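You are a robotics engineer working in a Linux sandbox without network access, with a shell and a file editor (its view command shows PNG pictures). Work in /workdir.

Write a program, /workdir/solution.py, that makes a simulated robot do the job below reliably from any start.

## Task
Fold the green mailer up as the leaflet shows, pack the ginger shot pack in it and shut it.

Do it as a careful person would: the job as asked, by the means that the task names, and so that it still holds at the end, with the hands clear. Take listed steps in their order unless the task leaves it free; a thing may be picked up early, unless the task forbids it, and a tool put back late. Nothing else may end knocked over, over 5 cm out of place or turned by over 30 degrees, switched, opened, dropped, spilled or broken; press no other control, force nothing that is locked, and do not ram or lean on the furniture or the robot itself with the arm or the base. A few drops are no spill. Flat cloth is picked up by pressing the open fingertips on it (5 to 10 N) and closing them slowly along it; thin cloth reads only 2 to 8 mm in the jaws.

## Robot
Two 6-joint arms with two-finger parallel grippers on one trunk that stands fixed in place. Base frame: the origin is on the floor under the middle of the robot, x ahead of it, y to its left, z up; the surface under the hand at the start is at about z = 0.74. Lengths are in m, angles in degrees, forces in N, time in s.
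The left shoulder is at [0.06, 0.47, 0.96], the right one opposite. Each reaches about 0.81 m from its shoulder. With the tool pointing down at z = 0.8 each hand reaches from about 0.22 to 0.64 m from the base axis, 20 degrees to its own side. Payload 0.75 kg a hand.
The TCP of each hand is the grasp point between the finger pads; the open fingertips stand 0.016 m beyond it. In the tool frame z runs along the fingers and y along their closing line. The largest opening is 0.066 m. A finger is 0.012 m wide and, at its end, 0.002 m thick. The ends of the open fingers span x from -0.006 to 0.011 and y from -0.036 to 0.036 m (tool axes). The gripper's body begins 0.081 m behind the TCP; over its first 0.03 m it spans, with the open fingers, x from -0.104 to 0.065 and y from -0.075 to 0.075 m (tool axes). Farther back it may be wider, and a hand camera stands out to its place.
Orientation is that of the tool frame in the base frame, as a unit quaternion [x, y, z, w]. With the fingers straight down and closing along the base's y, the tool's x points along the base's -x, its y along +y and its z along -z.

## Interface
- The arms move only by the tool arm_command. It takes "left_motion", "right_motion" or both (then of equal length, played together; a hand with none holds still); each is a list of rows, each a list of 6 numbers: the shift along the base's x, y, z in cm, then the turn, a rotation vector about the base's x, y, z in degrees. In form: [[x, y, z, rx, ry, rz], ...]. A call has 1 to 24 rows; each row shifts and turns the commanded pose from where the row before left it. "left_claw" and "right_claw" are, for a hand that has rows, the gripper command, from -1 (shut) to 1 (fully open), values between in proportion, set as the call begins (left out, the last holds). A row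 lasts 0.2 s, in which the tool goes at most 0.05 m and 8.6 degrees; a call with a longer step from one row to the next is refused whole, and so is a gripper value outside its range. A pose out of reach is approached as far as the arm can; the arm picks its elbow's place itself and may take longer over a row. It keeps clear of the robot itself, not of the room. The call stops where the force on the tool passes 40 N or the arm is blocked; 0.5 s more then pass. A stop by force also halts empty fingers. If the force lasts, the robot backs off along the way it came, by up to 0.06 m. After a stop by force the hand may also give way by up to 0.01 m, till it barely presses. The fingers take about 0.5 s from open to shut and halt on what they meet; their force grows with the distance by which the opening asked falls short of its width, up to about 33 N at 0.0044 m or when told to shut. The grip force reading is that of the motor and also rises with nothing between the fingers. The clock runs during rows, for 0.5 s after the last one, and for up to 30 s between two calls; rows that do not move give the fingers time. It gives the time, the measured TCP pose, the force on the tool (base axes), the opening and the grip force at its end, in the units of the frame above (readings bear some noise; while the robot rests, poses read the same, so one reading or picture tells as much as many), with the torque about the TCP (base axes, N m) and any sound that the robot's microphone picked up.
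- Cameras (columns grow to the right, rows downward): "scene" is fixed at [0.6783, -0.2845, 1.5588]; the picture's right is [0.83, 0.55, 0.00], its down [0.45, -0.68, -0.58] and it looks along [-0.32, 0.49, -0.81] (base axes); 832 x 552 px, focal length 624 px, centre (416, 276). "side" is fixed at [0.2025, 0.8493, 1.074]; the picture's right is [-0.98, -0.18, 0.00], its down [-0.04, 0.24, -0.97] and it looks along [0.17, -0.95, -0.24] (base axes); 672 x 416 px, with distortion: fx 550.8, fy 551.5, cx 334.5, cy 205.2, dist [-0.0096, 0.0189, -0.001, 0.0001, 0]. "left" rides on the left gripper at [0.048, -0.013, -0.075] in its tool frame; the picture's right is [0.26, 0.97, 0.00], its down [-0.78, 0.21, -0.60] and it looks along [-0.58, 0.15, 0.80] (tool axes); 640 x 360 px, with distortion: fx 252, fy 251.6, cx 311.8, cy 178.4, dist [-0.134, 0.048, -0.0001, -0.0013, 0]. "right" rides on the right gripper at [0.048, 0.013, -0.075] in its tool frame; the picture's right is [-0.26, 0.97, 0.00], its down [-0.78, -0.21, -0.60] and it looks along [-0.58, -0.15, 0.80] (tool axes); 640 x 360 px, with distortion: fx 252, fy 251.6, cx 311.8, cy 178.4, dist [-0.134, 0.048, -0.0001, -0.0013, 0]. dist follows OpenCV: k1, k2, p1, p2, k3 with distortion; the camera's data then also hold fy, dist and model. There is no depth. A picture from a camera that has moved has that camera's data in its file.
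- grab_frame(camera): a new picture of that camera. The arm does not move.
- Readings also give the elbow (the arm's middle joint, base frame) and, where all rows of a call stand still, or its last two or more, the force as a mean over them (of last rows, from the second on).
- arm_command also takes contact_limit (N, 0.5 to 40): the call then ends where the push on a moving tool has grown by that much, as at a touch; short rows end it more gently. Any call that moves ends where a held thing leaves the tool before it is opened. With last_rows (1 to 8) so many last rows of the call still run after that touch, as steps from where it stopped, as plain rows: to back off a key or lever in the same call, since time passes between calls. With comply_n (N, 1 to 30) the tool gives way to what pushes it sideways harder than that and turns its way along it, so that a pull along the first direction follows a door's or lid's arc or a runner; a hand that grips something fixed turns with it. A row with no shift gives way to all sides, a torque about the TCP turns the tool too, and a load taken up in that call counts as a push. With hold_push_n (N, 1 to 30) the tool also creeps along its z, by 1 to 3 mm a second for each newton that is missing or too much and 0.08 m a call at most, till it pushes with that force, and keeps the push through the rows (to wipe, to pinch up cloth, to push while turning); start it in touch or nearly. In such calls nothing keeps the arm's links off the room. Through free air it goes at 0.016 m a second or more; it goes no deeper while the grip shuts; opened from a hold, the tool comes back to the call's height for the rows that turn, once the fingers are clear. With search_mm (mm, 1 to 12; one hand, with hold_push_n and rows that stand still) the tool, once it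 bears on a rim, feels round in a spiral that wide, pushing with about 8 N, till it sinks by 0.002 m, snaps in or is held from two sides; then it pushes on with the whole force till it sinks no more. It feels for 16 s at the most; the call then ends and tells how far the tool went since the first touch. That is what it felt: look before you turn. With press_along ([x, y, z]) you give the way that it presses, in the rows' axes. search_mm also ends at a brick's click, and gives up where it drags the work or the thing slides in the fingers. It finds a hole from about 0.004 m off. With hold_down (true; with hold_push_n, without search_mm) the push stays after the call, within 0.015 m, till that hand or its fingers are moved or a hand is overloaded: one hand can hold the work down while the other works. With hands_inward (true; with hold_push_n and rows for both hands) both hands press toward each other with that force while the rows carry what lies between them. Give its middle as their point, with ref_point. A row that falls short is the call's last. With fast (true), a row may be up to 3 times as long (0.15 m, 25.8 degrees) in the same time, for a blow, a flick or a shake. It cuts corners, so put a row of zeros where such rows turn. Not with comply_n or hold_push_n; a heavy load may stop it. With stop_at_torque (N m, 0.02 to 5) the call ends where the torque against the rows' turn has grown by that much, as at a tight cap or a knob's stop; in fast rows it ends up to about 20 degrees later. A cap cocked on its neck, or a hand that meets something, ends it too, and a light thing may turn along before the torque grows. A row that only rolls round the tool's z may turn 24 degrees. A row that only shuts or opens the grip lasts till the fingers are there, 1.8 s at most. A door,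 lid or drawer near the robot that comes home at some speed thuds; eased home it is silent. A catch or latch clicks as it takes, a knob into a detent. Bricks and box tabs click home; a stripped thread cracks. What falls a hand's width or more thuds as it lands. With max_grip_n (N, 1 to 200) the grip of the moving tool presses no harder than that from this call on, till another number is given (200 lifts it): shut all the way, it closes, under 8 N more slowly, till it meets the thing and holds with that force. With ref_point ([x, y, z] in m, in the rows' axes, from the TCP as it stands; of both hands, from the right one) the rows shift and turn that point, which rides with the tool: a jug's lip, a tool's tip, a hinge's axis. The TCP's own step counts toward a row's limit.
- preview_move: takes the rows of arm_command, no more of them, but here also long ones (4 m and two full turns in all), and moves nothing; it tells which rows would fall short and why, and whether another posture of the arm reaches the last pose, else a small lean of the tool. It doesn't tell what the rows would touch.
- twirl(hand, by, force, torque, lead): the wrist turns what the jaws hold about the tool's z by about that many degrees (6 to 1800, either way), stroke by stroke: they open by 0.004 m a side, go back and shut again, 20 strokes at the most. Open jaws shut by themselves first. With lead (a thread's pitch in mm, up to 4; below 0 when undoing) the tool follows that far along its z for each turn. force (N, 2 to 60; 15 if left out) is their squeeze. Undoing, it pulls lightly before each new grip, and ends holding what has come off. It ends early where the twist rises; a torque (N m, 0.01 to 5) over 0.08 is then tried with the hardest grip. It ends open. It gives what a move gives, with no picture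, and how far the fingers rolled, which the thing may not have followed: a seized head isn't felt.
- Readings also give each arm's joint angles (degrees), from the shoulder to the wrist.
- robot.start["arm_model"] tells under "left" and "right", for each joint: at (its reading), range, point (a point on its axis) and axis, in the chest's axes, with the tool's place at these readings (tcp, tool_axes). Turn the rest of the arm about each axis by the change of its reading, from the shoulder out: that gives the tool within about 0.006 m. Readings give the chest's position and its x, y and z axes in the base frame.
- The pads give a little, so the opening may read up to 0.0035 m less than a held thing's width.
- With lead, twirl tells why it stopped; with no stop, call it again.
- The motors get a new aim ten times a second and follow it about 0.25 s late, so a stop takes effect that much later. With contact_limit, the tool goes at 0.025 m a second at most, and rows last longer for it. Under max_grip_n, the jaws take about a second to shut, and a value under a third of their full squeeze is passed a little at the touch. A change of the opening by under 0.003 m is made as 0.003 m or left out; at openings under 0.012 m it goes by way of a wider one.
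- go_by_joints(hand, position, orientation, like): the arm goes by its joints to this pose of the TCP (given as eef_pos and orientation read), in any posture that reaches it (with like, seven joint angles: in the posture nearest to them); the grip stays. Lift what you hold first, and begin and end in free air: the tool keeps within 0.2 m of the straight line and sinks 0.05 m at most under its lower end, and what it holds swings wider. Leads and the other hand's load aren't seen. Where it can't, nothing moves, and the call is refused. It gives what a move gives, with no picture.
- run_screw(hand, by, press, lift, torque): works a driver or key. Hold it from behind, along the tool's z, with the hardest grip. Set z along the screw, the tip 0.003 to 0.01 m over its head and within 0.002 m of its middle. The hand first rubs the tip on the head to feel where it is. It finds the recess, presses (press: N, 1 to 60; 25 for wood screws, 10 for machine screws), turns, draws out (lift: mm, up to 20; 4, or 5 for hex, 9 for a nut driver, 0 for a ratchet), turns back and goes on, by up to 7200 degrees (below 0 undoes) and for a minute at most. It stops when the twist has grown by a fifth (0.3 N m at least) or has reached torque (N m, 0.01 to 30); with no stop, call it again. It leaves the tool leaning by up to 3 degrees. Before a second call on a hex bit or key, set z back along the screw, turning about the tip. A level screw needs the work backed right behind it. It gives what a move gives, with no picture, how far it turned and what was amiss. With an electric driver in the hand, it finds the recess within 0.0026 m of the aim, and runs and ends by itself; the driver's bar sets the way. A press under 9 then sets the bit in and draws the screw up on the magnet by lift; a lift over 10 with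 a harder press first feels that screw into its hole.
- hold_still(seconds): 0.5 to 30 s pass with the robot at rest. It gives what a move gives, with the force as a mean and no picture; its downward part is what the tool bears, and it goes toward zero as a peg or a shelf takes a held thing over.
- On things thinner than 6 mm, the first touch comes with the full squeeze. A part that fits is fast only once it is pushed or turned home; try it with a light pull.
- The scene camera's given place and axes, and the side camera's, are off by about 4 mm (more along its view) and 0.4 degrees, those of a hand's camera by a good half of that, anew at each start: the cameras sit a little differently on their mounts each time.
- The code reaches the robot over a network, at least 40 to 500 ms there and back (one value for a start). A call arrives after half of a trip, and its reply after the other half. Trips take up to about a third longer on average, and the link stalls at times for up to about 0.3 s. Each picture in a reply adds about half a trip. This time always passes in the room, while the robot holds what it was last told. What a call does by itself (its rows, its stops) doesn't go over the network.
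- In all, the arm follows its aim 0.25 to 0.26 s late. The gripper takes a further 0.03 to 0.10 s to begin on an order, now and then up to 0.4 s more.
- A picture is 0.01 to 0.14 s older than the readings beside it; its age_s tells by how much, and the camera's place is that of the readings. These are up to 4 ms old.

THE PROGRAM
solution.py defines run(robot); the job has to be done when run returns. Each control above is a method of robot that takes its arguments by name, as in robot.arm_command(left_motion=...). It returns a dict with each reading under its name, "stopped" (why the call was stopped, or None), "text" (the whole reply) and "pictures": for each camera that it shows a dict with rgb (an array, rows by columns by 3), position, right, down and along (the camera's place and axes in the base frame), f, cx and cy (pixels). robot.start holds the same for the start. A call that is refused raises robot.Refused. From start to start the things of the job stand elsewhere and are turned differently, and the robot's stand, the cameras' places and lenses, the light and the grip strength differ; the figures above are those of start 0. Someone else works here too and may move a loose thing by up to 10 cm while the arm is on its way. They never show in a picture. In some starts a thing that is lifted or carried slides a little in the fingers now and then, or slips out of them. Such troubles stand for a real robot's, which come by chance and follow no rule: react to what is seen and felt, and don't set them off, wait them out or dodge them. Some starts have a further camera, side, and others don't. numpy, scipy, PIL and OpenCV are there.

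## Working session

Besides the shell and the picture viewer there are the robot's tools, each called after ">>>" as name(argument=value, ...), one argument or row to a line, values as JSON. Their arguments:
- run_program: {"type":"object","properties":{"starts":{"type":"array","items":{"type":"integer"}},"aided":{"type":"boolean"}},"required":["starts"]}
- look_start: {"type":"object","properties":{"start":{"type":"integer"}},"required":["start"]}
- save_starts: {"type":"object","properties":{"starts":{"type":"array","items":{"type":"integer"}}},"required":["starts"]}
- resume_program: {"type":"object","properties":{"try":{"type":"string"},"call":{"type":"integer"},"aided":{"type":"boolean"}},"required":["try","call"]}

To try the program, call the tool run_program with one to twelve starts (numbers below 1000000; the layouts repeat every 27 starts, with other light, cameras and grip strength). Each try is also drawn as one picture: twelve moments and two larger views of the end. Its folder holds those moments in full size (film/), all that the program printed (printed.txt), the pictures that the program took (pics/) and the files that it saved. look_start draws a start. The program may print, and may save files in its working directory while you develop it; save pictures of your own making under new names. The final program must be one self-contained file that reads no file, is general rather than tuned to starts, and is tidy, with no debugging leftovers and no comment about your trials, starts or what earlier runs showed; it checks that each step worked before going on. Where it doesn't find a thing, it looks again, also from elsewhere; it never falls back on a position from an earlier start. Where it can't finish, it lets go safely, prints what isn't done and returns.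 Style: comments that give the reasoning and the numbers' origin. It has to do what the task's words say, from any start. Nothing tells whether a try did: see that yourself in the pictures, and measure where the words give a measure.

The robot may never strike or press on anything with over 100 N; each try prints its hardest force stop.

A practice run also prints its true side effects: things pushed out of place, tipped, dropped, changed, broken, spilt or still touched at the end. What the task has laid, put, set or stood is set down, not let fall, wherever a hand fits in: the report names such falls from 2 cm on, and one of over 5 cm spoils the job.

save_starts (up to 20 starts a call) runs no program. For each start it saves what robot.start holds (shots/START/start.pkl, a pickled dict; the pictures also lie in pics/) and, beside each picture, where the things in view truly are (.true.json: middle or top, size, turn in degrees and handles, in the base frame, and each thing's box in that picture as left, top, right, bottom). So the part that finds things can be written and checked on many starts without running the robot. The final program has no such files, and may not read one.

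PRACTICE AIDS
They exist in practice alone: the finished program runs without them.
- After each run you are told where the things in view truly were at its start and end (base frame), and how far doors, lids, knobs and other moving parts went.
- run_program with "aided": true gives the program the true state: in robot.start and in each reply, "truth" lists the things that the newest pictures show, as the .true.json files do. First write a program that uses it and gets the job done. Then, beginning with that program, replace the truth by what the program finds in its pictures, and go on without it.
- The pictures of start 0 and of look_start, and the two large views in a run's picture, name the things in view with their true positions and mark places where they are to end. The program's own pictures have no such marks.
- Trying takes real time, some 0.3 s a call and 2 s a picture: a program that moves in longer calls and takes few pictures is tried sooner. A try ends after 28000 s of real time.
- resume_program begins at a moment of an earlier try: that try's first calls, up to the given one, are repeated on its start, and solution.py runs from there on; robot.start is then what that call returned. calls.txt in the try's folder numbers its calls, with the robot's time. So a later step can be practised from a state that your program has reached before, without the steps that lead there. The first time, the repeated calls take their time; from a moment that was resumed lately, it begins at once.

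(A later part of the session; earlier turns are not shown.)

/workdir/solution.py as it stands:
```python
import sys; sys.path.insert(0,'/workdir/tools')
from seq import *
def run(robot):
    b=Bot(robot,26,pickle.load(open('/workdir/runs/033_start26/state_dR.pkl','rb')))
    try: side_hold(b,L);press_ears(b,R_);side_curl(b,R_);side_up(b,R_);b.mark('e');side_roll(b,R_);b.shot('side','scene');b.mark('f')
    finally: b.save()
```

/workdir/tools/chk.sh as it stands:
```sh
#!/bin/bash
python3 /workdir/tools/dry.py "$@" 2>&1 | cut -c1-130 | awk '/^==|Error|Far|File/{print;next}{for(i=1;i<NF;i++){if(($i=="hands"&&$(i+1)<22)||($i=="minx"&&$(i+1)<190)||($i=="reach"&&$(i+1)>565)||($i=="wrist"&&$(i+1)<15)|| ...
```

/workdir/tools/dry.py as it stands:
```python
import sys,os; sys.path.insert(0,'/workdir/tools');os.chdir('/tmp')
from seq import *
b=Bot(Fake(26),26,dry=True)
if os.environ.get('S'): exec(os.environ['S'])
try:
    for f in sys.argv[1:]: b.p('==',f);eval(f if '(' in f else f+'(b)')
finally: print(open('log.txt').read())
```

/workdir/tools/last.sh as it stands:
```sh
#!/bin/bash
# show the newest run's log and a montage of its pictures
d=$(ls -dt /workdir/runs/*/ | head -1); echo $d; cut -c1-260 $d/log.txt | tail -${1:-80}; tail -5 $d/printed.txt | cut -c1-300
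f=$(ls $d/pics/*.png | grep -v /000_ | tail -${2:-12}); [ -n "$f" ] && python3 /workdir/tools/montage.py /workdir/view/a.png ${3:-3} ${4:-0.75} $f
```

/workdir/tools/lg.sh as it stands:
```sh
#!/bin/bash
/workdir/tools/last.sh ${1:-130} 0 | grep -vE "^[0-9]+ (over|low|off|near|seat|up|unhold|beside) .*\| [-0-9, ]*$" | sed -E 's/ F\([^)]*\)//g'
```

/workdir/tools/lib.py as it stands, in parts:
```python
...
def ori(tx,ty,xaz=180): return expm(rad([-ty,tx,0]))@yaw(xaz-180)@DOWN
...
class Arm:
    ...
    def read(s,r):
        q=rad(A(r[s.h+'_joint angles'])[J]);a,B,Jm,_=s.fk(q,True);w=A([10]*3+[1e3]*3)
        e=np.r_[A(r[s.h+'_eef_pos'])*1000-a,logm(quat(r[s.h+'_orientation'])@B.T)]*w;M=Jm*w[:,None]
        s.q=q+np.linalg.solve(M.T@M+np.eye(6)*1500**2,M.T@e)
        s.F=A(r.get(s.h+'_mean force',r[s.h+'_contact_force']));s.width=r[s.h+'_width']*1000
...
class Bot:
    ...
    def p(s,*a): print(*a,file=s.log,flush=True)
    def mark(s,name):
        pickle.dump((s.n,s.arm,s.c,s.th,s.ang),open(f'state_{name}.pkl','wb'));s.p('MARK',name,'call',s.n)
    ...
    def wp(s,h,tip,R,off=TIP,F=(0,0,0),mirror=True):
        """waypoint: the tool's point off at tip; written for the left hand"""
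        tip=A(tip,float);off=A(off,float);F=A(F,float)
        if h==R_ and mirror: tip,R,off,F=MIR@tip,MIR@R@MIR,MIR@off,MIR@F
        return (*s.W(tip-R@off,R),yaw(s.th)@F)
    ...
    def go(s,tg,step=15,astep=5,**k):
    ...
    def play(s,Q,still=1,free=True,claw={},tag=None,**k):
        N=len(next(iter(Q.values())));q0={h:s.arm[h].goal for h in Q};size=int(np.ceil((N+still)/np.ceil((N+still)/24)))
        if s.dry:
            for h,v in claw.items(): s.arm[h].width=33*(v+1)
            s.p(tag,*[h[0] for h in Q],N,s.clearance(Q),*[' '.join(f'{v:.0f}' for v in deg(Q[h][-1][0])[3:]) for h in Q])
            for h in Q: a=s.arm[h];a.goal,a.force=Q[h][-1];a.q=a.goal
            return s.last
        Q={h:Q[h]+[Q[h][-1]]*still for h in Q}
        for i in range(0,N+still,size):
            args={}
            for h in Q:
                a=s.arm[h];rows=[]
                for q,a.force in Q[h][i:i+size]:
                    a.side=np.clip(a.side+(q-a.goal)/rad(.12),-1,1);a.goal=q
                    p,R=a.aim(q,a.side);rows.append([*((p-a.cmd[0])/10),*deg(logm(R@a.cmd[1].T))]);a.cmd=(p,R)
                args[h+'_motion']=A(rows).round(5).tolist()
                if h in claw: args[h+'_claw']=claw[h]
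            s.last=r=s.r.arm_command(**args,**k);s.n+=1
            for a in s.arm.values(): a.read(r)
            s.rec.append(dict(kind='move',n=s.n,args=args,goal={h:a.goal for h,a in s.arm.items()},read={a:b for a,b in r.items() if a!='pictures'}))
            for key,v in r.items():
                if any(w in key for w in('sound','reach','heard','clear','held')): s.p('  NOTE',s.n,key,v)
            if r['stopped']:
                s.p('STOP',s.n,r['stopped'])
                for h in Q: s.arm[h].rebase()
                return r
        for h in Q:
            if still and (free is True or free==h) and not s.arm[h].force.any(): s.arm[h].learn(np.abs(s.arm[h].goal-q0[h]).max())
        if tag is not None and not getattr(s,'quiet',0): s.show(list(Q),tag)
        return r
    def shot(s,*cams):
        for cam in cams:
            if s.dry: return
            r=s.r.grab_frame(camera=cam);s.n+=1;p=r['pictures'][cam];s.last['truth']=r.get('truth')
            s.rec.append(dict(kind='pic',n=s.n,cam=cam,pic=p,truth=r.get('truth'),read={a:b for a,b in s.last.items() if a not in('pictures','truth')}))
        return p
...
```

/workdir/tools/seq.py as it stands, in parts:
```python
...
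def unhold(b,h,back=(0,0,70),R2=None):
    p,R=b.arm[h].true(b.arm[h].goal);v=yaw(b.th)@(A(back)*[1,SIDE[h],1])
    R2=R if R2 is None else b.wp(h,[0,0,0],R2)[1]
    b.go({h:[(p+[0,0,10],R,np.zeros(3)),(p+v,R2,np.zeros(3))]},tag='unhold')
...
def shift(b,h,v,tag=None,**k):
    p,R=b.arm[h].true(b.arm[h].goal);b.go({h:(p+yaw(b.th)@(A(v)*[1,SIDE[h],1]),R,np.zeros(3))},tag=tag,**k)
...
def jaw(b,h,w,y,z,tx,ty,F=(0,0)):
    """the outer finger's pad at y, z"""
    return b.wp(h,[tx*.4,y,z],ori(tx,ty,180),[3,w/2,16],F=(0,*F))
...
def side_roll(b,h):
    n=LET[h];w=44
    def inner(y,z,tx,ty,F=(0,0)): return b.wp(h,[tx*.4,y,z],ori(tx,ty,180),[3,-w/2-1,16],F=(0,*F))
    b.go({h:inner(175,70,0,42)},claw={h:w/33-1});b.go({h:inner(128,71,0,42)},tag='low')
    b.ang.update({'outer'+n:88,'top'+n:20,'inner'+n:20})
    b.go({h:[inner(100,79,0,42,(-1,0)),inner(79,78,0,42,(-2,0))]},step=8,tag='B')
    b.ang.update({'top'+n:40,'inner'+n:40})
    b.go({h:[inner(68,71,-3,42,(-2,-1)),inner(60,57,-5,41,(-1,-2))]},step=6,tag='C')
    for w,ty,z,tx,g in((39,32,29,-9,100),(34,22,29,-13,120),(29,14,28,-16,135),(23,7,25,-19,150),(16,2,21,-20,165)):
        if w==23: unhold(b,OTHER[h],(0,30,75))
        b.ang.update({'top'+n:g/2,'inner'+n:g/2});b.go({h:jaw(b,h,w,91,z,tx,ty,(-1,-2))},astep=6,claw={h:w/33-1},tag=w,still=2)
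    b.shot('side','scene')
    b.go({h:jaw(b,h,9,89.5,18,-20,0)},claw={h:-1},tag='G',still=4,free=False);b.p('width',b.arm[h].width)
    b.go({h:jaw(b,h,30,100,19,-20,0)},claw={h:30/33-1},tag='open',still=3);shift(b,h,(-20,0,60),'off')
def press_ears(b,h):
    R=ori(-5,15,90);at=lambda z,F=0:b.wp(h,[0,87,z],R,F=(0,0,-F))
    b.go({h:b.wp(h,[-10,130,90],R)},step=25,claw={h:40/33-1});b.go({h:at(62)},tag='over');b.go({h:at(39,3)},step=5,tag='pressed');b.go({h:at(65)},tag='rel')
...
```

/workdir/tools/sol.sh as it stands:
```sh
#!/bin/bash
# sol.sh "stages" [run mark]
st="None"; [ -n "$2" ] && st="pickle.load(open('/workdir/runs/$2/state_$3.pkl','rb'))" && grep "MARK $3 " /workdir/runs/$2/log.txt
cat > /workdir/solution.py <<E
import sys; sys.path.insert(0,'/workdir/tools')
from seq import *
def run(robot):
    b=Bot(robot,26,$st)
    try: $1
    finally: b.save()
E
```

>>> resume_program(
  try="033_start26",
  call=146,
  aided=true,
)

```text
start 26: the program ran to its end; ended at 483 s after 47 calls; force stops 0; side effects: gift right side is still touched; gift right inner is still touched; picture: runs/037_start26/film.png
truly, at the start (base frame, m): green mailer middle [0.358, 0.054, 0.741], turned -93.0 degrees; ginger shot pack middle [0.537, -0.212, 0.758], turned 97.0 degrees; green mailer inside top [0.362, 0.054, 0.743], turned -93.0 degrees; kale wad middle [0.481, -0.35, 0.764], turned -85.0 degrees; pineapple cube middle [0.41, -0.375, 0.764], turned -111.0 degrees; green mailer right inner wall middle [0.35, -0.112, 0.741], turned to 0.0 degrees (shut 90.0, open 0.0); green mailer right wall top middle [0.351, -0.085, 0.741], turned to 0.0 degrees (shut 90.0, open 0.0); kale wad middle [0.477, -0.407, 0.764], turned -98.0 degrees;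 pineapple cube middle [0.405, -0.435, 0.764], turned -97.0 degrees; green mailer right back ear middle [0.428, -0.057, 0.741], turned to 0.0 degrees (shut 90.0, open 0.0); green mailer right outer wall middle [0.353, -0.058, 0.741], turned to 0.0 degrees (shut 90.0, open 0.0); green mailer front wall middle [0.282, 0.058, 0.741], turned to 0.0 degrees (shut 90.0, open 0.0); small chopping board middle [0.445, -0.435, 0.746], turned -90.0 degrees; green mailer left front ear middle [0.288, 0.165, 0.741], turned to -0.0 degrees (shut 90.0, open 0.0); green mailer right lid wing middle [0.506, -0.047, 0.741], turned to 0.0 degrees (shut 90.0, open 0.0); green mailer right front ear middle [0.278, -0.05, 0.741], turned to -0.0 degrees (shut 90.0, open 0.0)
truly, at the end (base frame, m): green mailer middle [0.377, -0.002, 0.78], turned -88.0 degrees; ginger shot pack middle [0.537, -0.212, 0.758], turned 97.0 degrees; green mailer inside top [0.381, -0.002, 0.779], turned -88.0 degrees; green mailer right inner wall middle [0.396, -0.069, 0.818], turned to 95.9 degrees (shut 90.0, open 0.0); green mailer right front ear middle [0.362, -0.083, 0.828], turned to 88.6 degrees (shut 90.0, open 0.0); green mailer right wall top middle [0.404, -0.085, 0.833], turned to 45.6 degrees (shut 90.0, open 0.0); green mailer right outer wall middle [0.391, -0.089, 0.81], turned to 86.6 degrees (shut 90.0, open 0.0); green mailer left front ear middle [0.357, 0.088, 0.81], turned to 84.2 degrees (shut 90.0, open 0.0); green mailer right back ear middle [0.422, -0.085, 0.795], turned to 88.6 degrees (shut 90.0, open 0.0); green mailer left back ear middle [0.417, 0.086, 0.777], turned to 86.6 degrees (shut 90.0, open 0.0); green mailer left outer wall middle [0.374, 0.11, 0.769], turned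 to 1.8 degrees (shut 90.0, open 0.0); green mailer front wall middle [0.338, 0.002, 0.827], turned to 79.7 degrees (shut 90.0, open 0.0); green mailer left lid wing middle [0.482, 0.1, 0.823], turned to 1.3 degrees (shut 90.0, open 0.0); green mailer left wall top middle [0.373, 0.137, 0.767], turned to 0.4 degrees (shut 90.0, open 0.0); green mailer right lid wing middle [0.488, -0.087, 0.842], turned to -0.0 degrees (shut 90.0, open 0.0); green mailer back wall middle [0.438, -0.001, 0.773], turned to 79.7 degrees (shut 90.0, open 0.0)
truly, parts that move: green mailer right inner wall turns from 90 (shut) to 0 (open) degrees: 0 at the start, 0 to 120.8 on the way, 95.9 at the end; green mailer right wall top turns from 90 (shut) to 0 (open) degrees: 0 at the start, 0 to 62.1 on the way, 45.6 at the end; green mailer right back ear turns from 90 (shut) to 0 (open) degrees: 0 at the start, 0 to 102.1 on the way, 88.6 at the end; green mailer right outer wall turns from 90 (shut) to 0 (open) degrees: 0 at the start, -0.1 to 92.5 on the way, 86.6 at the end; green mailer front wall turns from 90 (shut) to 0 (open) degrees: 0 at the start, 0 to 79.7 on the way, 79.7 at the end; green mailer left front ear turns from 90 (shut) to 0 (open) degrees: -0 at the start, -0 to 84.4 on the way, 84.2 at the end; green mailer right lid wing turns from 90 (shut) to 0 (open) degrees: 0 at the start, 0 to 0 on the way, -0 at the end; green mailer right front ear turns from 90 (shut) to 0 (open) degrees: -0 at the start, -0 to 100.5 on the way, 88.6 at the end
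```

```bash
cd /workdir; tools/lg.sh 150; python3 tools/crop.py - 1.0 4 side scene
```

```text
/workdir/runs/037_start26/
148 over l(-15,30,73) e(0.8,-0.5,1.3) | -1,1,2 0 0 front=74 back=79 bearL=87 fearL=84 bearR=86 fearR=88
151 hold l(-17,33,5) e(-1.9,1.8,-0.1) | -1,1,1 0 0 
154 pressed r(4,86,45) e(3.7,-0.8,6.3) | 0,0,1 0 0 front=80 fearR=90
155 rel r(2,86,66) e(1.5,-1.2,1.4) | 0,0,1 0 0 front=77 fearR=87
160 edge r(1,163,7) e(0.8,7.5,1.2) | 0,0,1 0 0 
  stall -7.5 z 1.5 free 6.4
161 lifted r(-1,148,46) e(-1.2,-0.2,2.5) | 1,-0,1 0 0 outerR=11 topR=12 innerR=11
162 curled r(1,125,54) e(1.1,0.8,6.3) | 1,1,1 0 0 outerR=-0 topR=27 innerR=43
164 back r(0,165,36) e(0.3,-0.8,-0.3) | 1,1,1 0 0 topR=14 innerR=23
168 wedge r(-1,126,27) e(-0.9,-1.3,0.6) | 1,1,1 0 0 
169 wedge r(0,105,28) e(0.2,0.0,-1.0) | 1,1,1 0 0 outerR=12 topR=16
170 40 r(1,93,49) e(0.8,-0.9,1.7) | 1,1,1 0 0 outerR=42 topR=14
171 70 r(-1,74,56) e(2.1,-0.5,1.4) | 1,1,1 0 0 outerR=70
172 90 r(-3,60,55) e(1.5,-0.8,1.2) | 1,1,1 0 0 bearR=90 fearR=90 outerR=90
174 back r(0,96,45) e(0.4,-0.1,0.5) | 1,1,1 0 0 bearR=86 fearR=88 outerR=52
175 off r(2,125,34) e(2.2,0.2,0.4) | 1,1,1 0 0 outerR=48
176 off r(-2,189,52) e(-2.1,-1.3,-0.5) | 1,1,1 0 0 outerR=41 topR=10 innerR=17
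MARK e call 176
178 low r(1,146,55) e(0.6,1.1,-0.6) | 1,1,1 0 0 outerR=50 topR=12 innerR=19
179 B r(-0,94,63) e(-0.4,-1.9,0.2) | 1,1,1 0 0 bearR=88 outerR=85 topR=17 innerR=25
180 C r(0,75,45) e(1.4,-2.0,3.3) | 1,1,1 0 0 bearR=94 fearR=94 outerR=91 topR=36 innerR=47
181 39 r(-2,74,43) e(2.8,-0.3,3.8) | 1,1,1 0 0 topR=47 innerR=50
182 34 r(-3,74,41) e(2.6,-1.2,5.4) | 1,1,1 0 0 fearR=96 topR=56 innerR=57
183 29 r(-6,76,35) e(1.3,-1.2,3.7) | 1,1,1 0 0 bearR=96 topR=62 innerR=69
185 23 r(-6,78,32) e(1.4,-1.6,5.5) | 1,2,1 0 0 bearR=91 fearR=91 outerR=89 topR=60 innerR=91
186 16 r(-6,79,30) e(2.1,-3.8,9.2) | 0,4,1 1 0 bearR=89 fearR=89 innerR=102
189 G r(-5,81,28) e(2.8,-4.2,10.3) | 0,5,1 1 0 front=79 topR=58 innerR=121
width 8.4
190 open r(-7,83,24) e(1.1,-1.7,5.4) | -1,-4,1 2 0 topR=48 innerR=102
191 off r(-27,87,79) e(0.9,1.6,-0.2) | -33,-13,40 1 29 outerL=2 outerR=87 topR=46 innerR=96
MARK f call 193
['233_side.png', '234_scene.png', '238_side.png', '239_scene.png']
```

View /workdir/view/a.png

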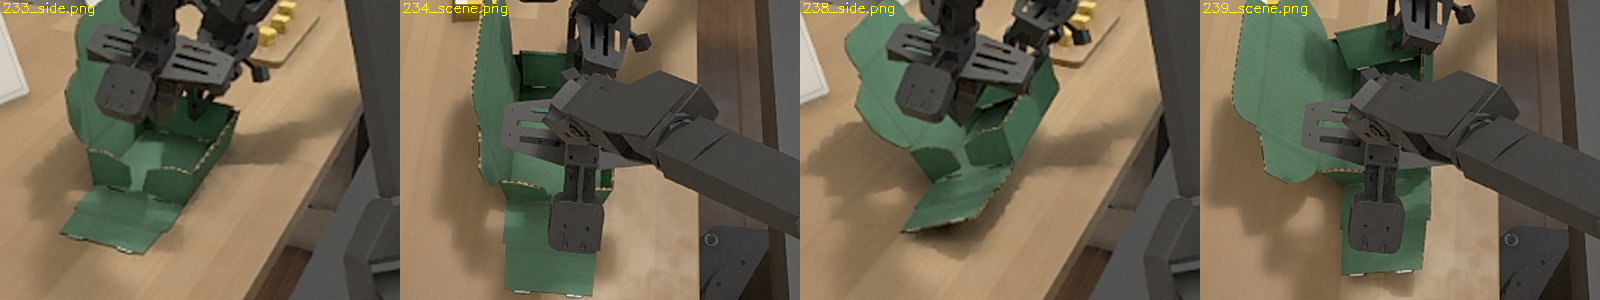

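```bash
cd /workdir; python3 - <<'E'
s=open('tools/seq.py').read()
s+='''def pinch_front(b,h,Y=48,R=ori(0,18,270)):
    at=lambda z,X=-52,F=0:b.wp(h,[X,Y,z],R,F=(0,0,-F))
    b.go({h:at(80,-58)},step=30,claw={h:.2},tag='over');b.go({h:at(14,-56)},tag='low');b.go({h:at(14)},claw={h:-1},tag='pinch',free=False);b.go({h:at(14,F=8)},tag='down')
def square_back(b,h):
    R=ori(8,35,180);at=lambda X,z=105:b.wp(h,[X,100,z],R)
    b.go({h:[b.wp(h,[20,190,110],R),b.wp(h,[95,150,110],R),at(95)]},step=25,claw={h:-1},tag='behind');b.go({h:at(50)},step=8,tag='pushed');b.go({h:[at(85),b.wp(h,[85,170,105],R)]},tag='off')
'''
s=s.replace("        if w==23: unhold(b,OTHER[h],(0,30,75))\n","")
s=s.replace("b.go({h:jaw(b,h,30,100,19,-20,0)},claw={h:30/33-1},tag='open',still=3);shift(b,h,(-20,0,60),'off')","b.go({h:jaw(b,h,9,89.5,18,-20,0,(0,-15))},tag='push',still=2)\n    b.go({h:jaw(b,h,60,100,22,-20,10)},claw={h:60/33-1},tag='open',still=3,step=30)")
open('tools/seq.py','w').write(s)
E
S="$(cat /tmp/S);b.goq({L:b.wp(L,[-18,35,4],ori(-5,20,270)),R_:b.wp(R_,[0,189,52],ori(0,42,180))});b.ang['outerR']=45" tools/chk.sh "unhold(b,L,(0,10,75))" "pinch_front(b,L)" "square_back(b,R_)" "side_roll(b,R_)"
tools/sol.sh "unhold(b,L,(0,10,75));pinch_front(b,L);square_back(b,R_);side_roll(b,R_);b.shot('side','scene');b.mark('f')" 037_start26 e
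```

```text
== unhold(b,L,(0,10,75))
== pinch_front(b,L)
== square_back(b,R_)
== side_roll(b,R_)
MARK e call 176
```

>>> resume_program(
  try="037_start26",
  call=176,
  aided=true,
)

```text
start 26: the program ran to its end; ended at 500 s after 24 calls; force stops 0; side effects: gift front is still touched; gift right side is still touched; picture: runs/038_start26/film.png
truly, at the start (base frame, m): green mailer middle [0.358, 0.054, 0.741], turned -93.0 degrees; ginger shot pack middle [0.537, -0.212, 0.758], turned 97.0 degrees; green mailer inside top [0.362, 0.054, 0.743], turned -93.0 degrees; kale wad middle [0.481, -0.35, 0.764], turned -85.0 degrees; pineapple cube middle [0.41, -0.375, 0.764], turned -111.0 degrees; green mailer right inner wall middle [0.35, -0.112, 0.741], turned to 0.0 degrees (shut 90.0, open 0.0); green mailer right wall top middle [0.351, -0.085, 0.741], turned to 0.0 degrees (shut 90.0, open 0.0); kale wad middle [0.477, -0.407, 0.764], turned -98.0 degrees; pineapple cube middle [0.405, -0.435, 0.764], turned -97.0 degrees; green mailer right back ear middle [0.428, -0.057, 0.741], turned to 0.0 degrees (shut 90.0, open 0.0); green mailer right outer wall middle [0.353, -0.058, 0.741], turned to 0.0 degrees (shut 90.0, open 0.0); green mailer front wall middle [0.282, 0.058, 0.741], turned to 0.0 degrees (shut 90.0, open 0.0); small chopping board middle [0.445, -0.435, 0.746], turned -90.0 degrees; green mailer left front ear middle [0.288, 0.165, 0.741], turned to -0.0 degrees (shut 90.0, open 0.0); green mailer right lid wing middle [0.506, -0.047, 0.741], turned to 0.0 degrees (shut 90.0, open 0.0); green mailer right front ear middle [0.278, -0.05, 0.741], turned to -0.0 degrees (shut 90.0, open 0.0)
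truly, at the end (base frame, m): green mailer middle [0.412, 0.016, 0.742], turned -89.0 degrees; ginger shot pack middle [0.537, -0.212, 0.758], turned 97.0 degrees; green mailer inside top [0.416, 0.016, 0.743], turned -89.0 degrees; green mailer right inner wall middle [0.413, -0.065, 0.8], turned to 36.7 degrees (shut 90.0, open 0.0); green mailer right front ear middle [0.383, -0.07, 0.764], turned to 88.3 degrees (shut 90.0, open 0.0); green mailer right outer wall middle [0.414, -0.082, 0.764], turned to 67.5 degrees (shut 90.0, open 0.0); green mailer right wall top middle [0.414, -0.089, 0.789], turned to 54.9 degrees (shut 90.0, open 0.0); green mailer left front ear middle [0.38, 0.103, 0.764], turned to 84.3 degrees (shut 90.0, open 0.0); green mailer right back ear middle [0.445, -0.07, 0.766], turned to 85.7 degrees (shut 90.0, open 0.0); green mailer front wall middle [0.359, 0.015, 0.765], turned to 90.1 degrees (shut 90.0, open 0.0); green mailer left outer wall middle [0.41, 0.129, 0.742], turned to 0.8 degrees (shut 90.0, open 0.0); green mailer left back ear middle [0.442, 0.103, 0.766], turned to 86.7 degrees (shut 90.0, open 0.0); green mailer right lid wing middle [0.474, -0.077, 0.841], turned to 1.5 degrees (shut 90.0, open 0.0); green mailer back wall middle [0.466, 0.017, 0.766], turned to 84.8 degrees (shut 90.0, open 0.0); green mailer left wall top middle [0.409, 0.156, 0.742], turned to 0.2 degrees (shut 90.0, open 0.0); green mailer lid middle [0.472, 0.017, 0.84], turned to 1.0 degrees (shut 90.0, open 0.0)
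truly, parts that move: green mailer right inner wall turns from 90 (shut) to 0 (open) degrees: 0 at the start, 0 to 66 on the way, 36.7 at the end; green mailer right wall top turns from 90 (shut) to 0 (open) degrees: 0 at the start, 0 to 95.1 on the way, 54.9 at the end; green mailer right back ear turns from 90 (shut) to 0 (open) degrees: 0 at the start, 0 to 102.1 on the way, 85.7 at the end; green mailer right outer wall turns from 90 (shut) to 0 (open) degrees: 0 at the start, -0.1 to 92.5 on the way, 67.5 at the end; green mailer front wall turns from 90 (shut) to 0 (open) degrees: 0 at the start, 0 to 90.1 on the way, 90.1 at the end; green mailer left front ear turns from 90 (shut) to 0 (open) degrees: -0 at the start, -0 to 84.4 on the way, 84.3 at the end; green mailer right lid wing turns from 90 (shut) to 0 (open) degrees: 0 at the start, 0 to 1.5 on the way, 1.5 at the end; green mailer right front ear turns from 90 (shut) to 0 (open) degrees: -0 at the start, -0 to 100.5 on the way, 88.3 at the end
```

```bash
cd /workdir; tools/lg.sh 150; python3 tools/crop.py - 1.0 4 side scene
```

```text
/workdir/runs/038_start26/
177 unhold l(-15,39,79) e(-0.0,-0.4,-0.7) | 0,4,1 0 0 front=77 back=78 bearL=87 fearL=84 bearR=86 fearR=88 outerR=41 topR=10 innerR=17
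180 pinch l(-53,46,14) e(-1.0,-2.1,0.0) | 0,1,2 -1 0 front=90
181 down l(-53,46,14) e(-0.7,-2.1,0.1) | 0,1,2 -1 0 
182 behind r(95,102,104) e(-0.3,2.1,-0.6) | 0,1,2 -1 0 
183 pushed r(52,100,107) e(1.7,-0.1,1.7) | 0,2,2 -1 0 back=93 bearR=88
184 off r(84,169,106) e(-0.6,-1.1,0.7) | 0,2,1 -1 0 back=85 bearR=86
186 low r(0,145,55) e(0.2,0.1,-0.5) | 0,2,1 -1 0 outerR=50 topR=12 innerR=20
187 B r(-1,92,63) e(-1.3,-4.4,0.4) | 0,2,2 -1 0 bearR=89 outerR=87 topR=16 innerR=24
188 C r(-1,75,44) e(0.5,-2.7,1.9) | 0,2,1 -1 0 fearR=90 outerR=90 topR=41 innerR=47
189 39 r(-4,72,40) e(0.4,-2.2,0.8) | 0,2,1 -1 0 topR=52 innerR=51
190 34 r(-7,72,38) e(-1.1,-3.0,2.6) | 1,3,2 0 0 topR=66
191 29 r(-8,74,34) e(-0.8,-2.9,2.1) | 1,3,1 0 0 outerR=89 topR=79
192 23 r(-8,77,29) e(-0.4,-2.7,2.4) | 2,4,1 0 0 topR=93 innerR=58
193 16 r(-8,78,28) e(0.3,-4.7,7.0) | 2,4,1 0 0 topR=95 innerR=65
196 G r(-8,78,28) e(0.3,-6.7,10.1) | 2,4,1 0 0 
width 17.0
197 push r(-8,78,28) e(0.4,-6.6,10.1) | 2,4,1 0 0 
198 open r(-10,69,27) e(-1.6,-1.2,-0.3) | 2,4,2 0 0 bearR=86 fearR=88 outerR=68 topR=55 innerR=37
MARK f call 200
['241_side.png', '242_scene.png', '246_side.png', '247_scene.png']
```

View /workdir/view/a.png

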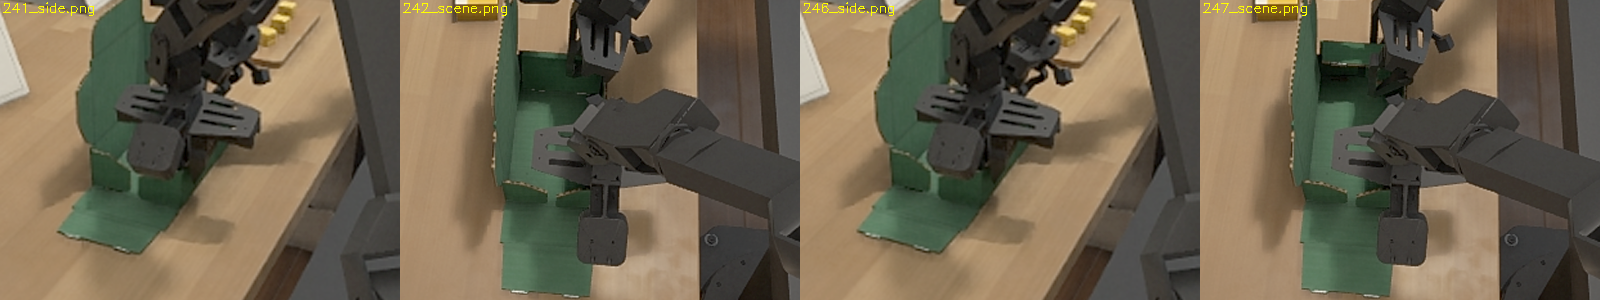

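```bash
cd /workdir; python3 - <<'E'
s=open('tools/seq.py').read()
s=s.replace("((39,32,29,-9,100),(34,22,29,-13,120),(29,14,28,-16,135),(23,7,25,-19,150),(16,2,21,-20,165))","((39,32,29,-9,100),(34,22,30,-13,120),(28,14,32,-16,135),(22,7,32,-19,150),(17,2,31,-20,165),(13,0,30,-20,172))")
s=s.replace("""    b.shot('side','scene')
    b.go({h:jaw(b,h,9,89.5,18,-20,0)},claw={h:-1},tag='G',still=4,free=False);b.p('width',b.arm[h].width)""","""    b.go({h:jaw(b,h,9,90,30,-20,0)},claw={h:-1},tag='G',still=4,free=False,max_grip_n=14);b.p('width',b.arm[h].width);b.mark('g')""")
s=s.replace("b.go({h:jaw(b,h,9,89.5,18,-20,0,(0,-15))},tag='push',still=2)","b.go({h:jaw(b,h,9,90,24,-20,0,(0,-8))},tag='push',still=2,step=2);b.go({h:jaw(b,h,9,90,16,-20,0,(0,-12))},tag='push',still=2,step=2);b.p('width',b.arm[h].width);b.shot('side','scene')")
s=s.replace("claw={h:60/33-1},tag='open',still=3,step=30)","claw={h:60/33-1},tag='open',still=3,step=30,max_grip_n=200)")
s=s.replace("    b.ang.update({'top'+n:40,'inner'+n:40})\n","    b.mark('B');b.ang.update({'top'+n:40,'inner'+n:40})\n")
open('tools/seq.py','w').write(s)
E
sed -i "s/if any(w in key for w in('sound','reach','heard','clear','held')): s.p('  NOTE',s.n,key,v)/if any(w in key for w in('sound','reach','heard','clear','held','micro')): s.p('  NOTE',s.n,key,v)/" tools/lib.py; python3 - <<'E'
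import pickle
r=pickle.load(open('/workdir/runs/038_start26/rec.pkl','rb'))
ks=set()
for x in r: ks|=set(x['read'])
print(ks)
E
```

```text
{'left_wrist_torque', 'left_width', 'left_mean force', 'chest position', "right joints allow a turn about the tool's z of", 'clock', 'truth', 'left_grasp_force', 'left_eef_pos', 'right_orientation', "left joints allow a turn about the tool's z of", 'left_joint angles', 'right_wrist_torque', 'stopped', 'right_mean force', 'right_eef_pos', 'right_elbow', 'right_joint angles', 'left_elbow', 'left_contact_force', 'chest axes', 'text', 'right_grasp_force', 'left_orientation', 'right_width', 'right_contact_force'}
```

>>> resume_program(
  try="037_start26",
  call=176,
  aided=true,
)

```text
start 26: the program ran to its end; ended at 501 s after 26 calls; force stops 0; side effects: gift front is still touched; gift right side is still touched; picture: runs/039_start26/film.png
truly, at the start (base frame, m): green mailer middle [0.358, 0.054, 0.741], turned -93.0 degrees; ginger shot pack middle [0.537, -0.212, 0.758], turned 97.0 degrees; green mailer inside top [0.362, 0.054, 0.743], turned -93.0 degrees; kale wad middle [0.481, -0.35, 0.764], turned -85.0 degrees; pineapple cube middle [0.41, -0.375, 0.764], turned -111.0 degrees; green mailer right inner wall middle [0.35, -0.112, 0.741], turned to 0.0 degrees (shut 90.0, open 0.0); green mailer right wall top middle [0.351, -0.085, 0.741], turned to 0.0 degrees (shut 90.0, open 0.0); kale wad middle [0.477, -0.407, 0.764], turned -98.0 degrees; pineapple cube middle [0.405, -0.435, 0.764], turned -97.0 degrees; green mailer right back ear middle [0.428, -0.057, 0.741], turned to 0.0 degrees (shut 90.0, open 0.0); green mailer right outer wall middle [0.353, -0.058, 0.741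], turned to 0.0 degrees (shut 90.0, open 0.0); green mailer front wall middle [0.282, 0.058, 0.741], turned to 0.0 degrees (shut 90.0, open 0.0); small chopping board middle [0.445, -0.435, 0.746], turned -90.0 degrees; green mailer left front ear middle [0.288, 0.165, 0.741], turned to -0.0 degrees (shut 90.0, open 0.0); green mailer right lid wing middle [0.506, -0.047, 0.741], turned to 0.0 degrees (shut 90.0, open 0.0); green mailer right front ear middle [0.278, -0.05, 0.741], turned to -0.0 degrees (shut 90.0, open 0.0)
truly, at the end (base frame, m): green mailer middle [0.411, 0.015, 0.742], turned -89.0 degrees; ginger shot pack middle [0.537, -0.212, 0.758], turned 97.0 degrees; green mailer inside top [0.415, 0.015, 0.743], turned -89.0 degrees; green mailer right inner wall middle [0.412, -0.065, 0.8], turned to 33.3 degrees (shut 90.0, open 0.0); green mailer right front ear middle [0.383, -0.071, 0.764], turned to 88.3 degrees (shut 90.0, open 0.0); green mailer right outer wall middle [0.413, -0.082, 0.764], turned to 68.6 degrees (shut 90.0, open 0.0); green mailer right wall top middle [0.413, -0.089, 0.789], turned to 57.5 degrees (shut 90.0, open 0.0); green mailer left front ear middle [0.38, 0.102, 0.764], turned to 84.3 degrees (shut 90.0, open 0.0); green mailer right back ear middle [0.445, -0.071, 0.766], turned to 85.8 degrees (shut 90.0, open 0.0); green mailer front wall middle [0.359, 0.014, 0.765], turned to 90.3 degrees (shut 90.0, open 0.0); green mailer left outer wall middle [0.41, 0.128, 0.742], turned to 0.5 degrees (shut 90.0, open 0.0); green mailer left back ear middle [0.442, 0.102, 0.766], turned to 86.7 degrees (shut 90.0, open 0.0); green mailer right lid wing middle [0.473, -0.078, 0.841], turned to 1.3 degrees (shut 90.0,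 open 0.0); green mailer back wall middle [0.466, 0.016, 0.766], turned to 84.8 degrees (shut 90.0, open 0.0); green mailer left wall top middle [0.409, 0.155, 0.742], turned to 0.2 degrees (shut 90.0, open 0.0); green mailer lid middle [0.472, 0.016, 0.84], turned to 1.1 degrees (shut 90.0, open 0.0)
truly, parts that move: green mailer right inner wall turns from 90 (shut) to 0 (open) degrees: 0 at the start, 0 to 60.3 on the way, 33.3 at the end; green mailer right wall top turns from 90 (shut) to 0 (open) degrees: 0 at the start, 0 to 98.4 on the way, 57.5 at the end; green mailer right back ear turns from 90 (shut) to 0 (open) degrees: 0 at the start, 0 to 91.4 on the way, 85.8 at the end; green mailer right outer wall turns from 90 (shut) to 0 (open) degrees: 0 at the start, 0 to 90.6 on the way, 68.6 at the end; green mailer front wall turns from 90 (shut) to 0 (open) degrees: 0 at the start, 0 to 90.3 on the way, 90.3 at the end; green mailer left front ear turns from 90 (shut) to 0 (open) degrees: -0 at the start, -0 to 84.3 on the way, 84.3 at the end; green mailer right lid wing turns from 90 (shut) to 0 (open) degrees: 0 at the start, 0 to 1.3 on the way, 1.3 at the end; green mailer right front ear turns from 90 (shut) to 0 (open) degrees: -0 at the start, -0 to 90.1 on the way, 88.3 at the end
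```

```bash
cd /workdir; tools/lg.sh 150 | tail -n +9
```

```text
187 B r(-1,92,62) e(-1.1,-3.8,-0.5) | 0,1,1 -1 0 bearR=89 outerR=87 topR=17 innerR=25
MARK B call 187
188 C r(-1,76,44) e(0.5,-1.8,1.9) | 0,1,1 -1 0 fearR=90 outerR=91 topR=40 innerR=47
189 39 r(-5,73,41) e(-0.3,-1.8,1.4) | 0,1,1 -1 0 topR=53
190 34 r(-8,72,39) e(-1.6,-2.9,2.4) | 1,3,1 0 0 topR=67
191 28 r(-8,76,37) e(-1.5,-1.9,1.7) | 1,3,1 0 0 outerR=89 topR=81
192 22 r(-9,78,35) e(-0.8,-1.9,1.9) | 1,3,1 0 0 topR=94 innerR=50
193 17 r(-9,80,35) e(-0.6,-2.9,3.5) | 1,3,1 0 0 bearR=91 topR=98 innerR=59
194 13 r(-9,80,35) e(-0.8,-4.6,4.9) | 1,3,1 0 0 
195 G r(-9,80,35) e(-0.8,-5.2,4.9) | 1,3,1 0 0 bearR=89
width 15.4
MARK g call 195
196 push r(-9,80,35) e(-0.7,-5.3,10.8) | 1,3,1 0 0 
197 push r(-8,80,34) e(-0.1,-5.6,17.9) | 1,3,1 0 0 
width 15.6
200 open r(-11,69,27) e(-2.0,-1.2,-0.4) | 1,3,2 0 0 bearR=86 outerR=69 topR=58 innerR=33
MARK f call 202
```

```bash
cd /workdir; python3 - <<'E'
s=open('tools/seq.py').read()
a=s.index("    b.mark('B')");c=s.index("def press_ears")
s=s[:a]+'''    b.mark('B');side_roll2(b,h)
def side_roll2(b,h):
    n=LET[h];w=44
    def inner(y,z,tx,ty,F=(0,0)): return b.wp(h,[tx*.4,y,z],ori(tx,ty,180),[3,-w/2-1,16],F=(0,*F))
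    b.ang.update({'top'+n:40,'inner'+n:40})
    b.go({h:[inner(68,71,-3,42,(-2,-1)),inner(60,57,-5,41,(-1,-2))]},step=6,tag='C')
    for w,ty,z,tx,g in((44,28,24,-10,100),(44,14,20,-15,120),(36,6,14,-19,140),(27,2,10,-20,155),(19,0,10,-20,165)):
        b.ang.update({'top'+n:g/2,'inner'+n:g/2});b.go({h:jaw(b,h,w,91,z,tx,ty,(-1,-2*(g<150)))},astep=6,claw={h:w/33-1},tag=w,still=2)
    b.go({h:jaw(b,h,9,90,11,-20,0)},claw={h:-1},tag='G',still=4,free=False);b.p('width',b.arm[h].width,b.last['text'][-300:] if not b.dry else '');b.mark('g')
    b.go({h:jaw(b,h,60,100,16,-20,10)},claw={h:60/33-1},tag='open',still=3,step=30)
'''+s[c:]
open('tools/seq.py','w').write(s)
E
tools/sol.sh "side_roll2(b,R_);b.shot('side','scene');b.mark('f')" 039_start26 B
```

```text
MARK B call 187
```

>>> resume_program(
  try="039_start26",
  call=187,
  aided=true,
)

```text
start 26: the program ran to its end; ended at 495 s after 10 calls; force stops 0; side effects: gift front is still touched; gift right side is still touched; picture: runs/040_start26/film.png
truly, at the start (base frame, m): green mailer middle [0.358, 0.054, 0.741], turned -93.0 degrees; ginger shot pack middle [0.537, -0.212, 0.758], turned 97.0 degrees; green mailer inside top [0.362, 0.054, 0.743], turned -93.0 degrees; kale wad middle [0.481, -0.35, 0.764], turned -85.0 degrees; pineapple cube middle [0.41, -0.375, 0.764], turned -111.0 degrees; green mailer right inner wall middle [0.35, -0.112, 0.741], turned to 0.0 degrees (shut 90.0, open 0.0); green mailer right wall top middle [0.351, -0.085, 0.741], turned to 0.0 degrees (shut 90.0, open 0.0); kale wad middle [0.477, -0.407, 0.764], turned -98.0 degrees; pineapple cube middle [0.405, -0.435, 0.764], turned -97.0 degrees; green mailer right back ear middle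 [0.428, -0.057, 0.741], turned to 0.0 degrees (shut 90.0, open 0.0); green mailer right outer wall middle [0.353, -0.058, 0.741], turned to 0.0 degrees (shut 90.0, open 0.0); green mailer front wall middle [0.282, 0.058, 0.741], turned to 0.0 degrees (shut 90.0, open 0.0); small chopping board middle [0.445, -0.435, 0.746], turned -90.0 degrees; green mailer left front ear middle [0.288, 0.165, 0.741], turned to -0.0 degrees (shut 90.0, open 0.0); green mailer right lid wing middle [0.506, -0.047, 0.741], turned to 0.0 degrees (shut 90.0, open 0.0); green mailer right front ear middle [0.278, -0.05, 0.741], turned to -0.0 degrees (shut 90.0, open 0.0)
truly, at the end (base frame, m): green mailer middle [0.411, 0.015, 0.742], turned -89.0 degrees; ginger shot pack middle [0.537, -0.212, 0.758], turned 97.0 degrees; green mailer inside top [0.415, 0.015, 0.743], turned -89.0 degrees; green mailer right front ear middle [0.382, -0.071, 0.764], turned to 88.3 degrees (shut 90.0, open 0.0); green mailer right inner wall middle [0.412, -0.068, 0.793], turned to 58.4 degrees (shut 90.0, open 0.0); green mailer right outer wall middle [0.412, -0.084, 0.763], turned to 64.0 degrees (shut 90.0, open 0.0); green mailer right wall top middle [0.413, -0.093, 0.788], turned to 52.1 degrees (shut 90.0, open 0.0); green mailer left front ear middle [0.38, 0.102, 0.764], turned to 84.3 degrees (shut 90.0, open 0.0); green mailer right back ear middle [0.444, -0.071, 0.766], turned to 85.7 degrees (shut 90.0, open 0.0); green mailer front wall middle [0.359, 0.014, 0.765], turned to 90.3 degrees (shut 90.0, open 0.0); green mailer left outer wall middle [0.41, 0.127, 0.742], turned to 0.7 degrees (shut 90.0, open 0.0); green mailer left back ear middle [0.442, 0.102, 0.766], turned to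 86.7 degrees (shut 90.0, open 0.0); green mailer right lid wing middle [0.472, -0.078, 0.841], turned to 1.3 degrees (shut 90.0, open 0.0); green mailer back wall middle [0.466, 0.016, 0.766], turned to 84.8 degrees (shut 90.0, open 0.0); green mailer left wall top middle [0.409, 0.155, 0.742], turned to 0.2 degrees (shut 90.0, open 0.0); green mailer lid middle [0.472, 0.016, 0.84], turned to 1.2 degrees (shut 90.0, open 0.0)
truly, parts that move: green mailer right inner wall turns from 90 (shut) to 0 (open) degrees: 0 at the start, 0 to 109.5 on the way, 58.4 at the end; green mailer right wall top turns from 90 (shut) to 0 (open) degrees: 0 at the start, 0 to 97.5 on the way, 52.1 at the end; green mailer right back ear turns from 90 (shut) to 0 (open) degrees: 0 at the start, 0 to 90.1 on the way, 85.7 at the end; green mailer right outer wall turns from 90 (shut) to 0 (open) degrees: 0 at the start, 0 to 90.6 on the way, 64 at the end; green mailer front wall turns from 90 (shut) to 0 (open) degrees: 0 at the start, 0 to 90.3 on the way, 90.3 at the end; green mailer left front ear turns from 90 (shut) to 0 (open) degrees: -0 at the start, -0 to 84.3 on the way, 84.3 at the end; green mailer right lid wing turns from 90 (shut) to 0 (open) degrees: 0 at the start, 0 to 1.3 on the way, 1.3 at the end; green mailer right front ear turns from 90 (shut) to 0 (open) degrees: -0 at the start, -0 to 90.1 on the way, 88.3 at the end
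```

```bash
cd /workdir; tools/lg.sh 350
```

```text
/workdir/runs/040_start26/
188 C r(-1,76,44) e(0.6,-1.8,1.7) | 0,1,1 -1 0 front=90 back=84 bearL=87 fearL=84 bearR=90 fearR=90 outerR=91 topR=40 innerR=47
189 44 r(-5,69,36) e(-0.1,-2.2,1.5) | 0,1,1 -1 0 topR=59
190 44 r(-10,68,25) e(-3.0,-1.9,0.0) | 0,1,1 -1 0 topR=77
191 36 r(-10,71,17) e(-2.6,-1.7,0.8) | 1,2,1 -1 0 topR=93 innerR=50
192 27 r(-9,75,14) e(-1.0,-2.5,3.1) | 1,3,1 0 0 topR=98 innerR=60
193 19 r(-9,77,13) e(-1.0,-4.1,3.2) | 1,3,1 0 0 outerR=89 topR=87 innerR=76
194 G r(-9,83,14) e(-1.2,-2.3,3.0) | 1,3,2 0 0 topR=71 innerR=110
width 8.3 ight_grasp_force: 22.5
right_joint angles: [54.7, 41.8, 0.0, 86.6, -21.8, 41.9, 72.3]
right_elbow: [0.2011, -0.271, 1.1441]
right joints allow a turn about the tool's z of: [100.0, -240.0]
chest position: [-0.0002, -0.0002, 0.96]
chest axes: [[1.0, 0.0, 0.0001], [0.0, 1.0, 0.0], [-0.0001, 0.0, 1.0]]
MARK g call 194
195 open r(-10,71,20) e(-1.2,0.5,-0.8) | 1,3,2 0 0 bearR=86 fearR=88 outerR=64 topR=52 innerR=58
MARK f call 197
```

```bash
cd /workdir; cat >> tools/seq.py <<'E'
def t1(b,h):
    def g(z,n,F=0,**k):
        b.go({h:jaw(b,h,9,90,z,-20,0,(0,-F))},claw={h:-1},tag=f'z{z} n{n}',still=3,free=False,max_grip_n=n,step=2,**k);b.p('   ',b.arm[h].width,b.last[h+'_grasp_force'],[l for l in b.last['text'].split('\n') if 'lick' in l or 'ound' in l])
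    g(12,6);g(12,4);g(6,4,3);g(6,8,3);g(6,3,3);g(16,3);g(7,7,4)
    b.go({h:jaw(b,h,60,100,16,-20,10)},claw={h:60/33-1},tag='open',still=3,step=30,max_grip_n=200)
E
tools/sol.sh "t1(b,R_);b.shot('side','scene');b.mark('f')" 040_start26 g
```

```text
MARK g call 194
```

>>> resume_program(
  try="040_start26",
  call=194,
  aided=true,
)

```text
start 26: the program ran to its end; ended at 509 s after 10 calls; force stops 0; side effects: gift front is still touched; picture: runs/041_start26/film.png
truly, at the start (base frame, m): green mailer middle [0.358, 0.054, 0.741], turned -93.0 degrees; ginger shot pack middle [0.537, -0.212, 0.758], turned 97.0 degrees; green mailer inside top [0.362, 0.054, 0.743], turned -93.0 degrees; kale wad middle [0.481, -0.35, 0.764], turned -85.0 degrees; pineapple cube middle [0.41, -0.375, 0.764], turned -111.0 degrees; green mailer right inner wall middle [0.35, -0.112, 0.741], turned to 0.0 degrees (shut 90.0, open 0.0); green mailer right wall top middle [0.351, -0.085, 0.741], turned to 0.0 degrees (shut 90.0, open 0.0); kale wad middle [0.477, -0.407, 0.764], turned -98.0 degrees; pineapple cube middle [0.405, -0.435, 0.764], turned -97.0 degrees; green mailer right back ear middle [0.428, -0.057, 0.741], turned to 0.0 degrees (shut 90.0, open 0.0); green mailer right outer wall middle [0.353, -0.058, 0.741], turned to 0.0 degrees (shut 90.0, open 0.0); green mailer front wall middle [0.282, 0.058, 0.741], turned to 0.0 degrees (shut 90.0, open 0.0); small chopping board middle [0.445, -0.435, 0.746], turned -90.0 degrees; green mailer left front ear middle [0.288, 0.165, 0.741], turned to -0.0 degrees (shut 90.0, open 0.0); green mailer right lid wing middle [0.506, -0.047, 0.741], turned to 0.0 degrees (shut 90.0, open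 0.0); green mailer right front ear middle [0.278, -0.05, 0.741], turned to -0.0 degrees (shut 90.0, open 0.0)
truly, at the end (base frame, m): green mailer middle [0.41, 0.014, 0.741], turned -89.0 degrees; ginger shot pack middle [0.537, -0.212, 0.758], turned 97.0 degrees; green mailer inside top [0.414, 0.014, 0.743], turned -89.0 degrees; green mailer right inner wall middle [0.411, -0.067, 0.767], turned to 98.9 degrees (shut 90.0, open 0.0); green mailer right outer wall middle [0.411, -0.074, 0.766], turned to 89.5 degrees (shut 90.0, open 0.0); green mailer right wall top middle [0.411, -0.071, 0.79], turned to 80.1 degrees (shut 90.0, open 0.0); green mailer right front ear middle [0.381, -0.071, 0.764], turned to 89.4 degrees (shut 90.0, open 0.0); green mailer left front ear middle [0.379, 0.101, 0.764], turned to 84.3 degrees (shut 90.0, open 0.0); green mailer right back ear middle [0.442, -0.071, 0.765], turned to 89.4 degrees (shut 90.0, open 0.0); green mailer front wall middle [0.358, 0.014, 0.765], turned to 90.3 degrees (shut 90.0, open 0.0); green mailer left outer wall middle [0.409, 0.127, 0.742], turned to 0.7 degrees (shut 90.0, open 0.0); green mailer left back ear middle [0.44, 0.101, 0.765], turned to 86.7 degrees (shut 90.0, open 0.0); green mailer right lid wing middle [0.467, -0.079, 0.842], turned to 1.3 degrees (shut 90.0, open 0.0); green mailer back wall middle [0.463, 0.015, 0.766], turned to 87.9 degrees (shut 90.0, open 0.0); green mailer left wall top middle [0.409, 0.154, 0.742], turned to 0.2 degrees (shut 90.0, open 0.0); green mailer lid middle [0.467, 0.015, 0.84], turned to -0.7 degrees (shut 90.0, open 0.0)
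truly, parts that move: green mailer right inner wall turns from 90 (shut) to 0 (open) degrees: 0 at the start, 0 to 109.5 on the way, 98.9 at the end; green mailer right wall top turns from 90 (shut) to 0 (open) degrees: 0 at the start, 0 to 97.5 on the way, 80.1 at the end; green mailer right back ear turns from 90 (shut) to 0 (open) degrees: 0 at the start, 0 to 90.1 on the way, 89.4 at the end; green mailer right outer wall turns from 90 (shut) to 0 (open) degrees: 0 at the start, 0 to 90.6 on the way, 89.5 at the end; green mailer front wall turns from 90 (shut) to 0 (open) degrees: 0 at the start, 0 to 90.3 on the way, 90.3 at the end; green mailer left front ear turns from 90 (shut) to 0 (open) degrees: -0 at the start, -0 to 84.3 on the way, 84.3 at the end; green mailer right lid wing turns from 90 (shut) to 0 (open) degrees: 0 at the start, 0 to 1.3 on the way, 1.3 at the end; green mailer right front ear turns from 90 (shut) to 0 (open) degrees: -0 at the start, -0 to 90.1 on the way, 89.4 at the end
```

```bash
cd /workdir; tools/lg.sh 350
```

```text
/workdir/runs/041_start26/
195 z12 n6 r(-10,84,14) e(-2.0,-1.9,1.9) | 1,3,2 -1 0 front=90 back=85 bearL=87 fearL=84 bearR=90 fearR=90 outerR=90 topR=71 innerR=110
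    8.9 8.1 []
196 z12 n4 r(-10,84,14) e(-2.4,-1.7,1.9) | 1,2,2 -1 0 
    9.1 3.5 []
  NOTE 197 heard click, click
197 z6 n4 r(-11,84,10) e(-2.6,-1.7,3.5) | 0,2,1 -1 0 back=88 topR=80 innerR=100
    9.4 4.1 ['heard: click, click']
198 z6 n8 r(-10,84,9) e(-2.5,-1.8,3.2) | 0,2,1 -1 0 
    8.9 7.3 []
199 z6 n3 r(-10,84,8) e(-2.3,-1.6,2.5) | 1,2,1 -1 0 
    9.2 3.6 []
200 z16 n3 r(-14,86,10) e(-6.4,0.8,-6.4) | -2,0,2 -2 0 
    9.4 3.5 []
201 z7 n7 r(-11,85,8) e(-3.3,-0.4,1.2) | -1,1,1 -1 0 
    9.1 5.2 []
202 open r(-9,70,20) e(-0.2,-0.8,-0.9) | 0,2,1 0 0 
MARK f call 204
```

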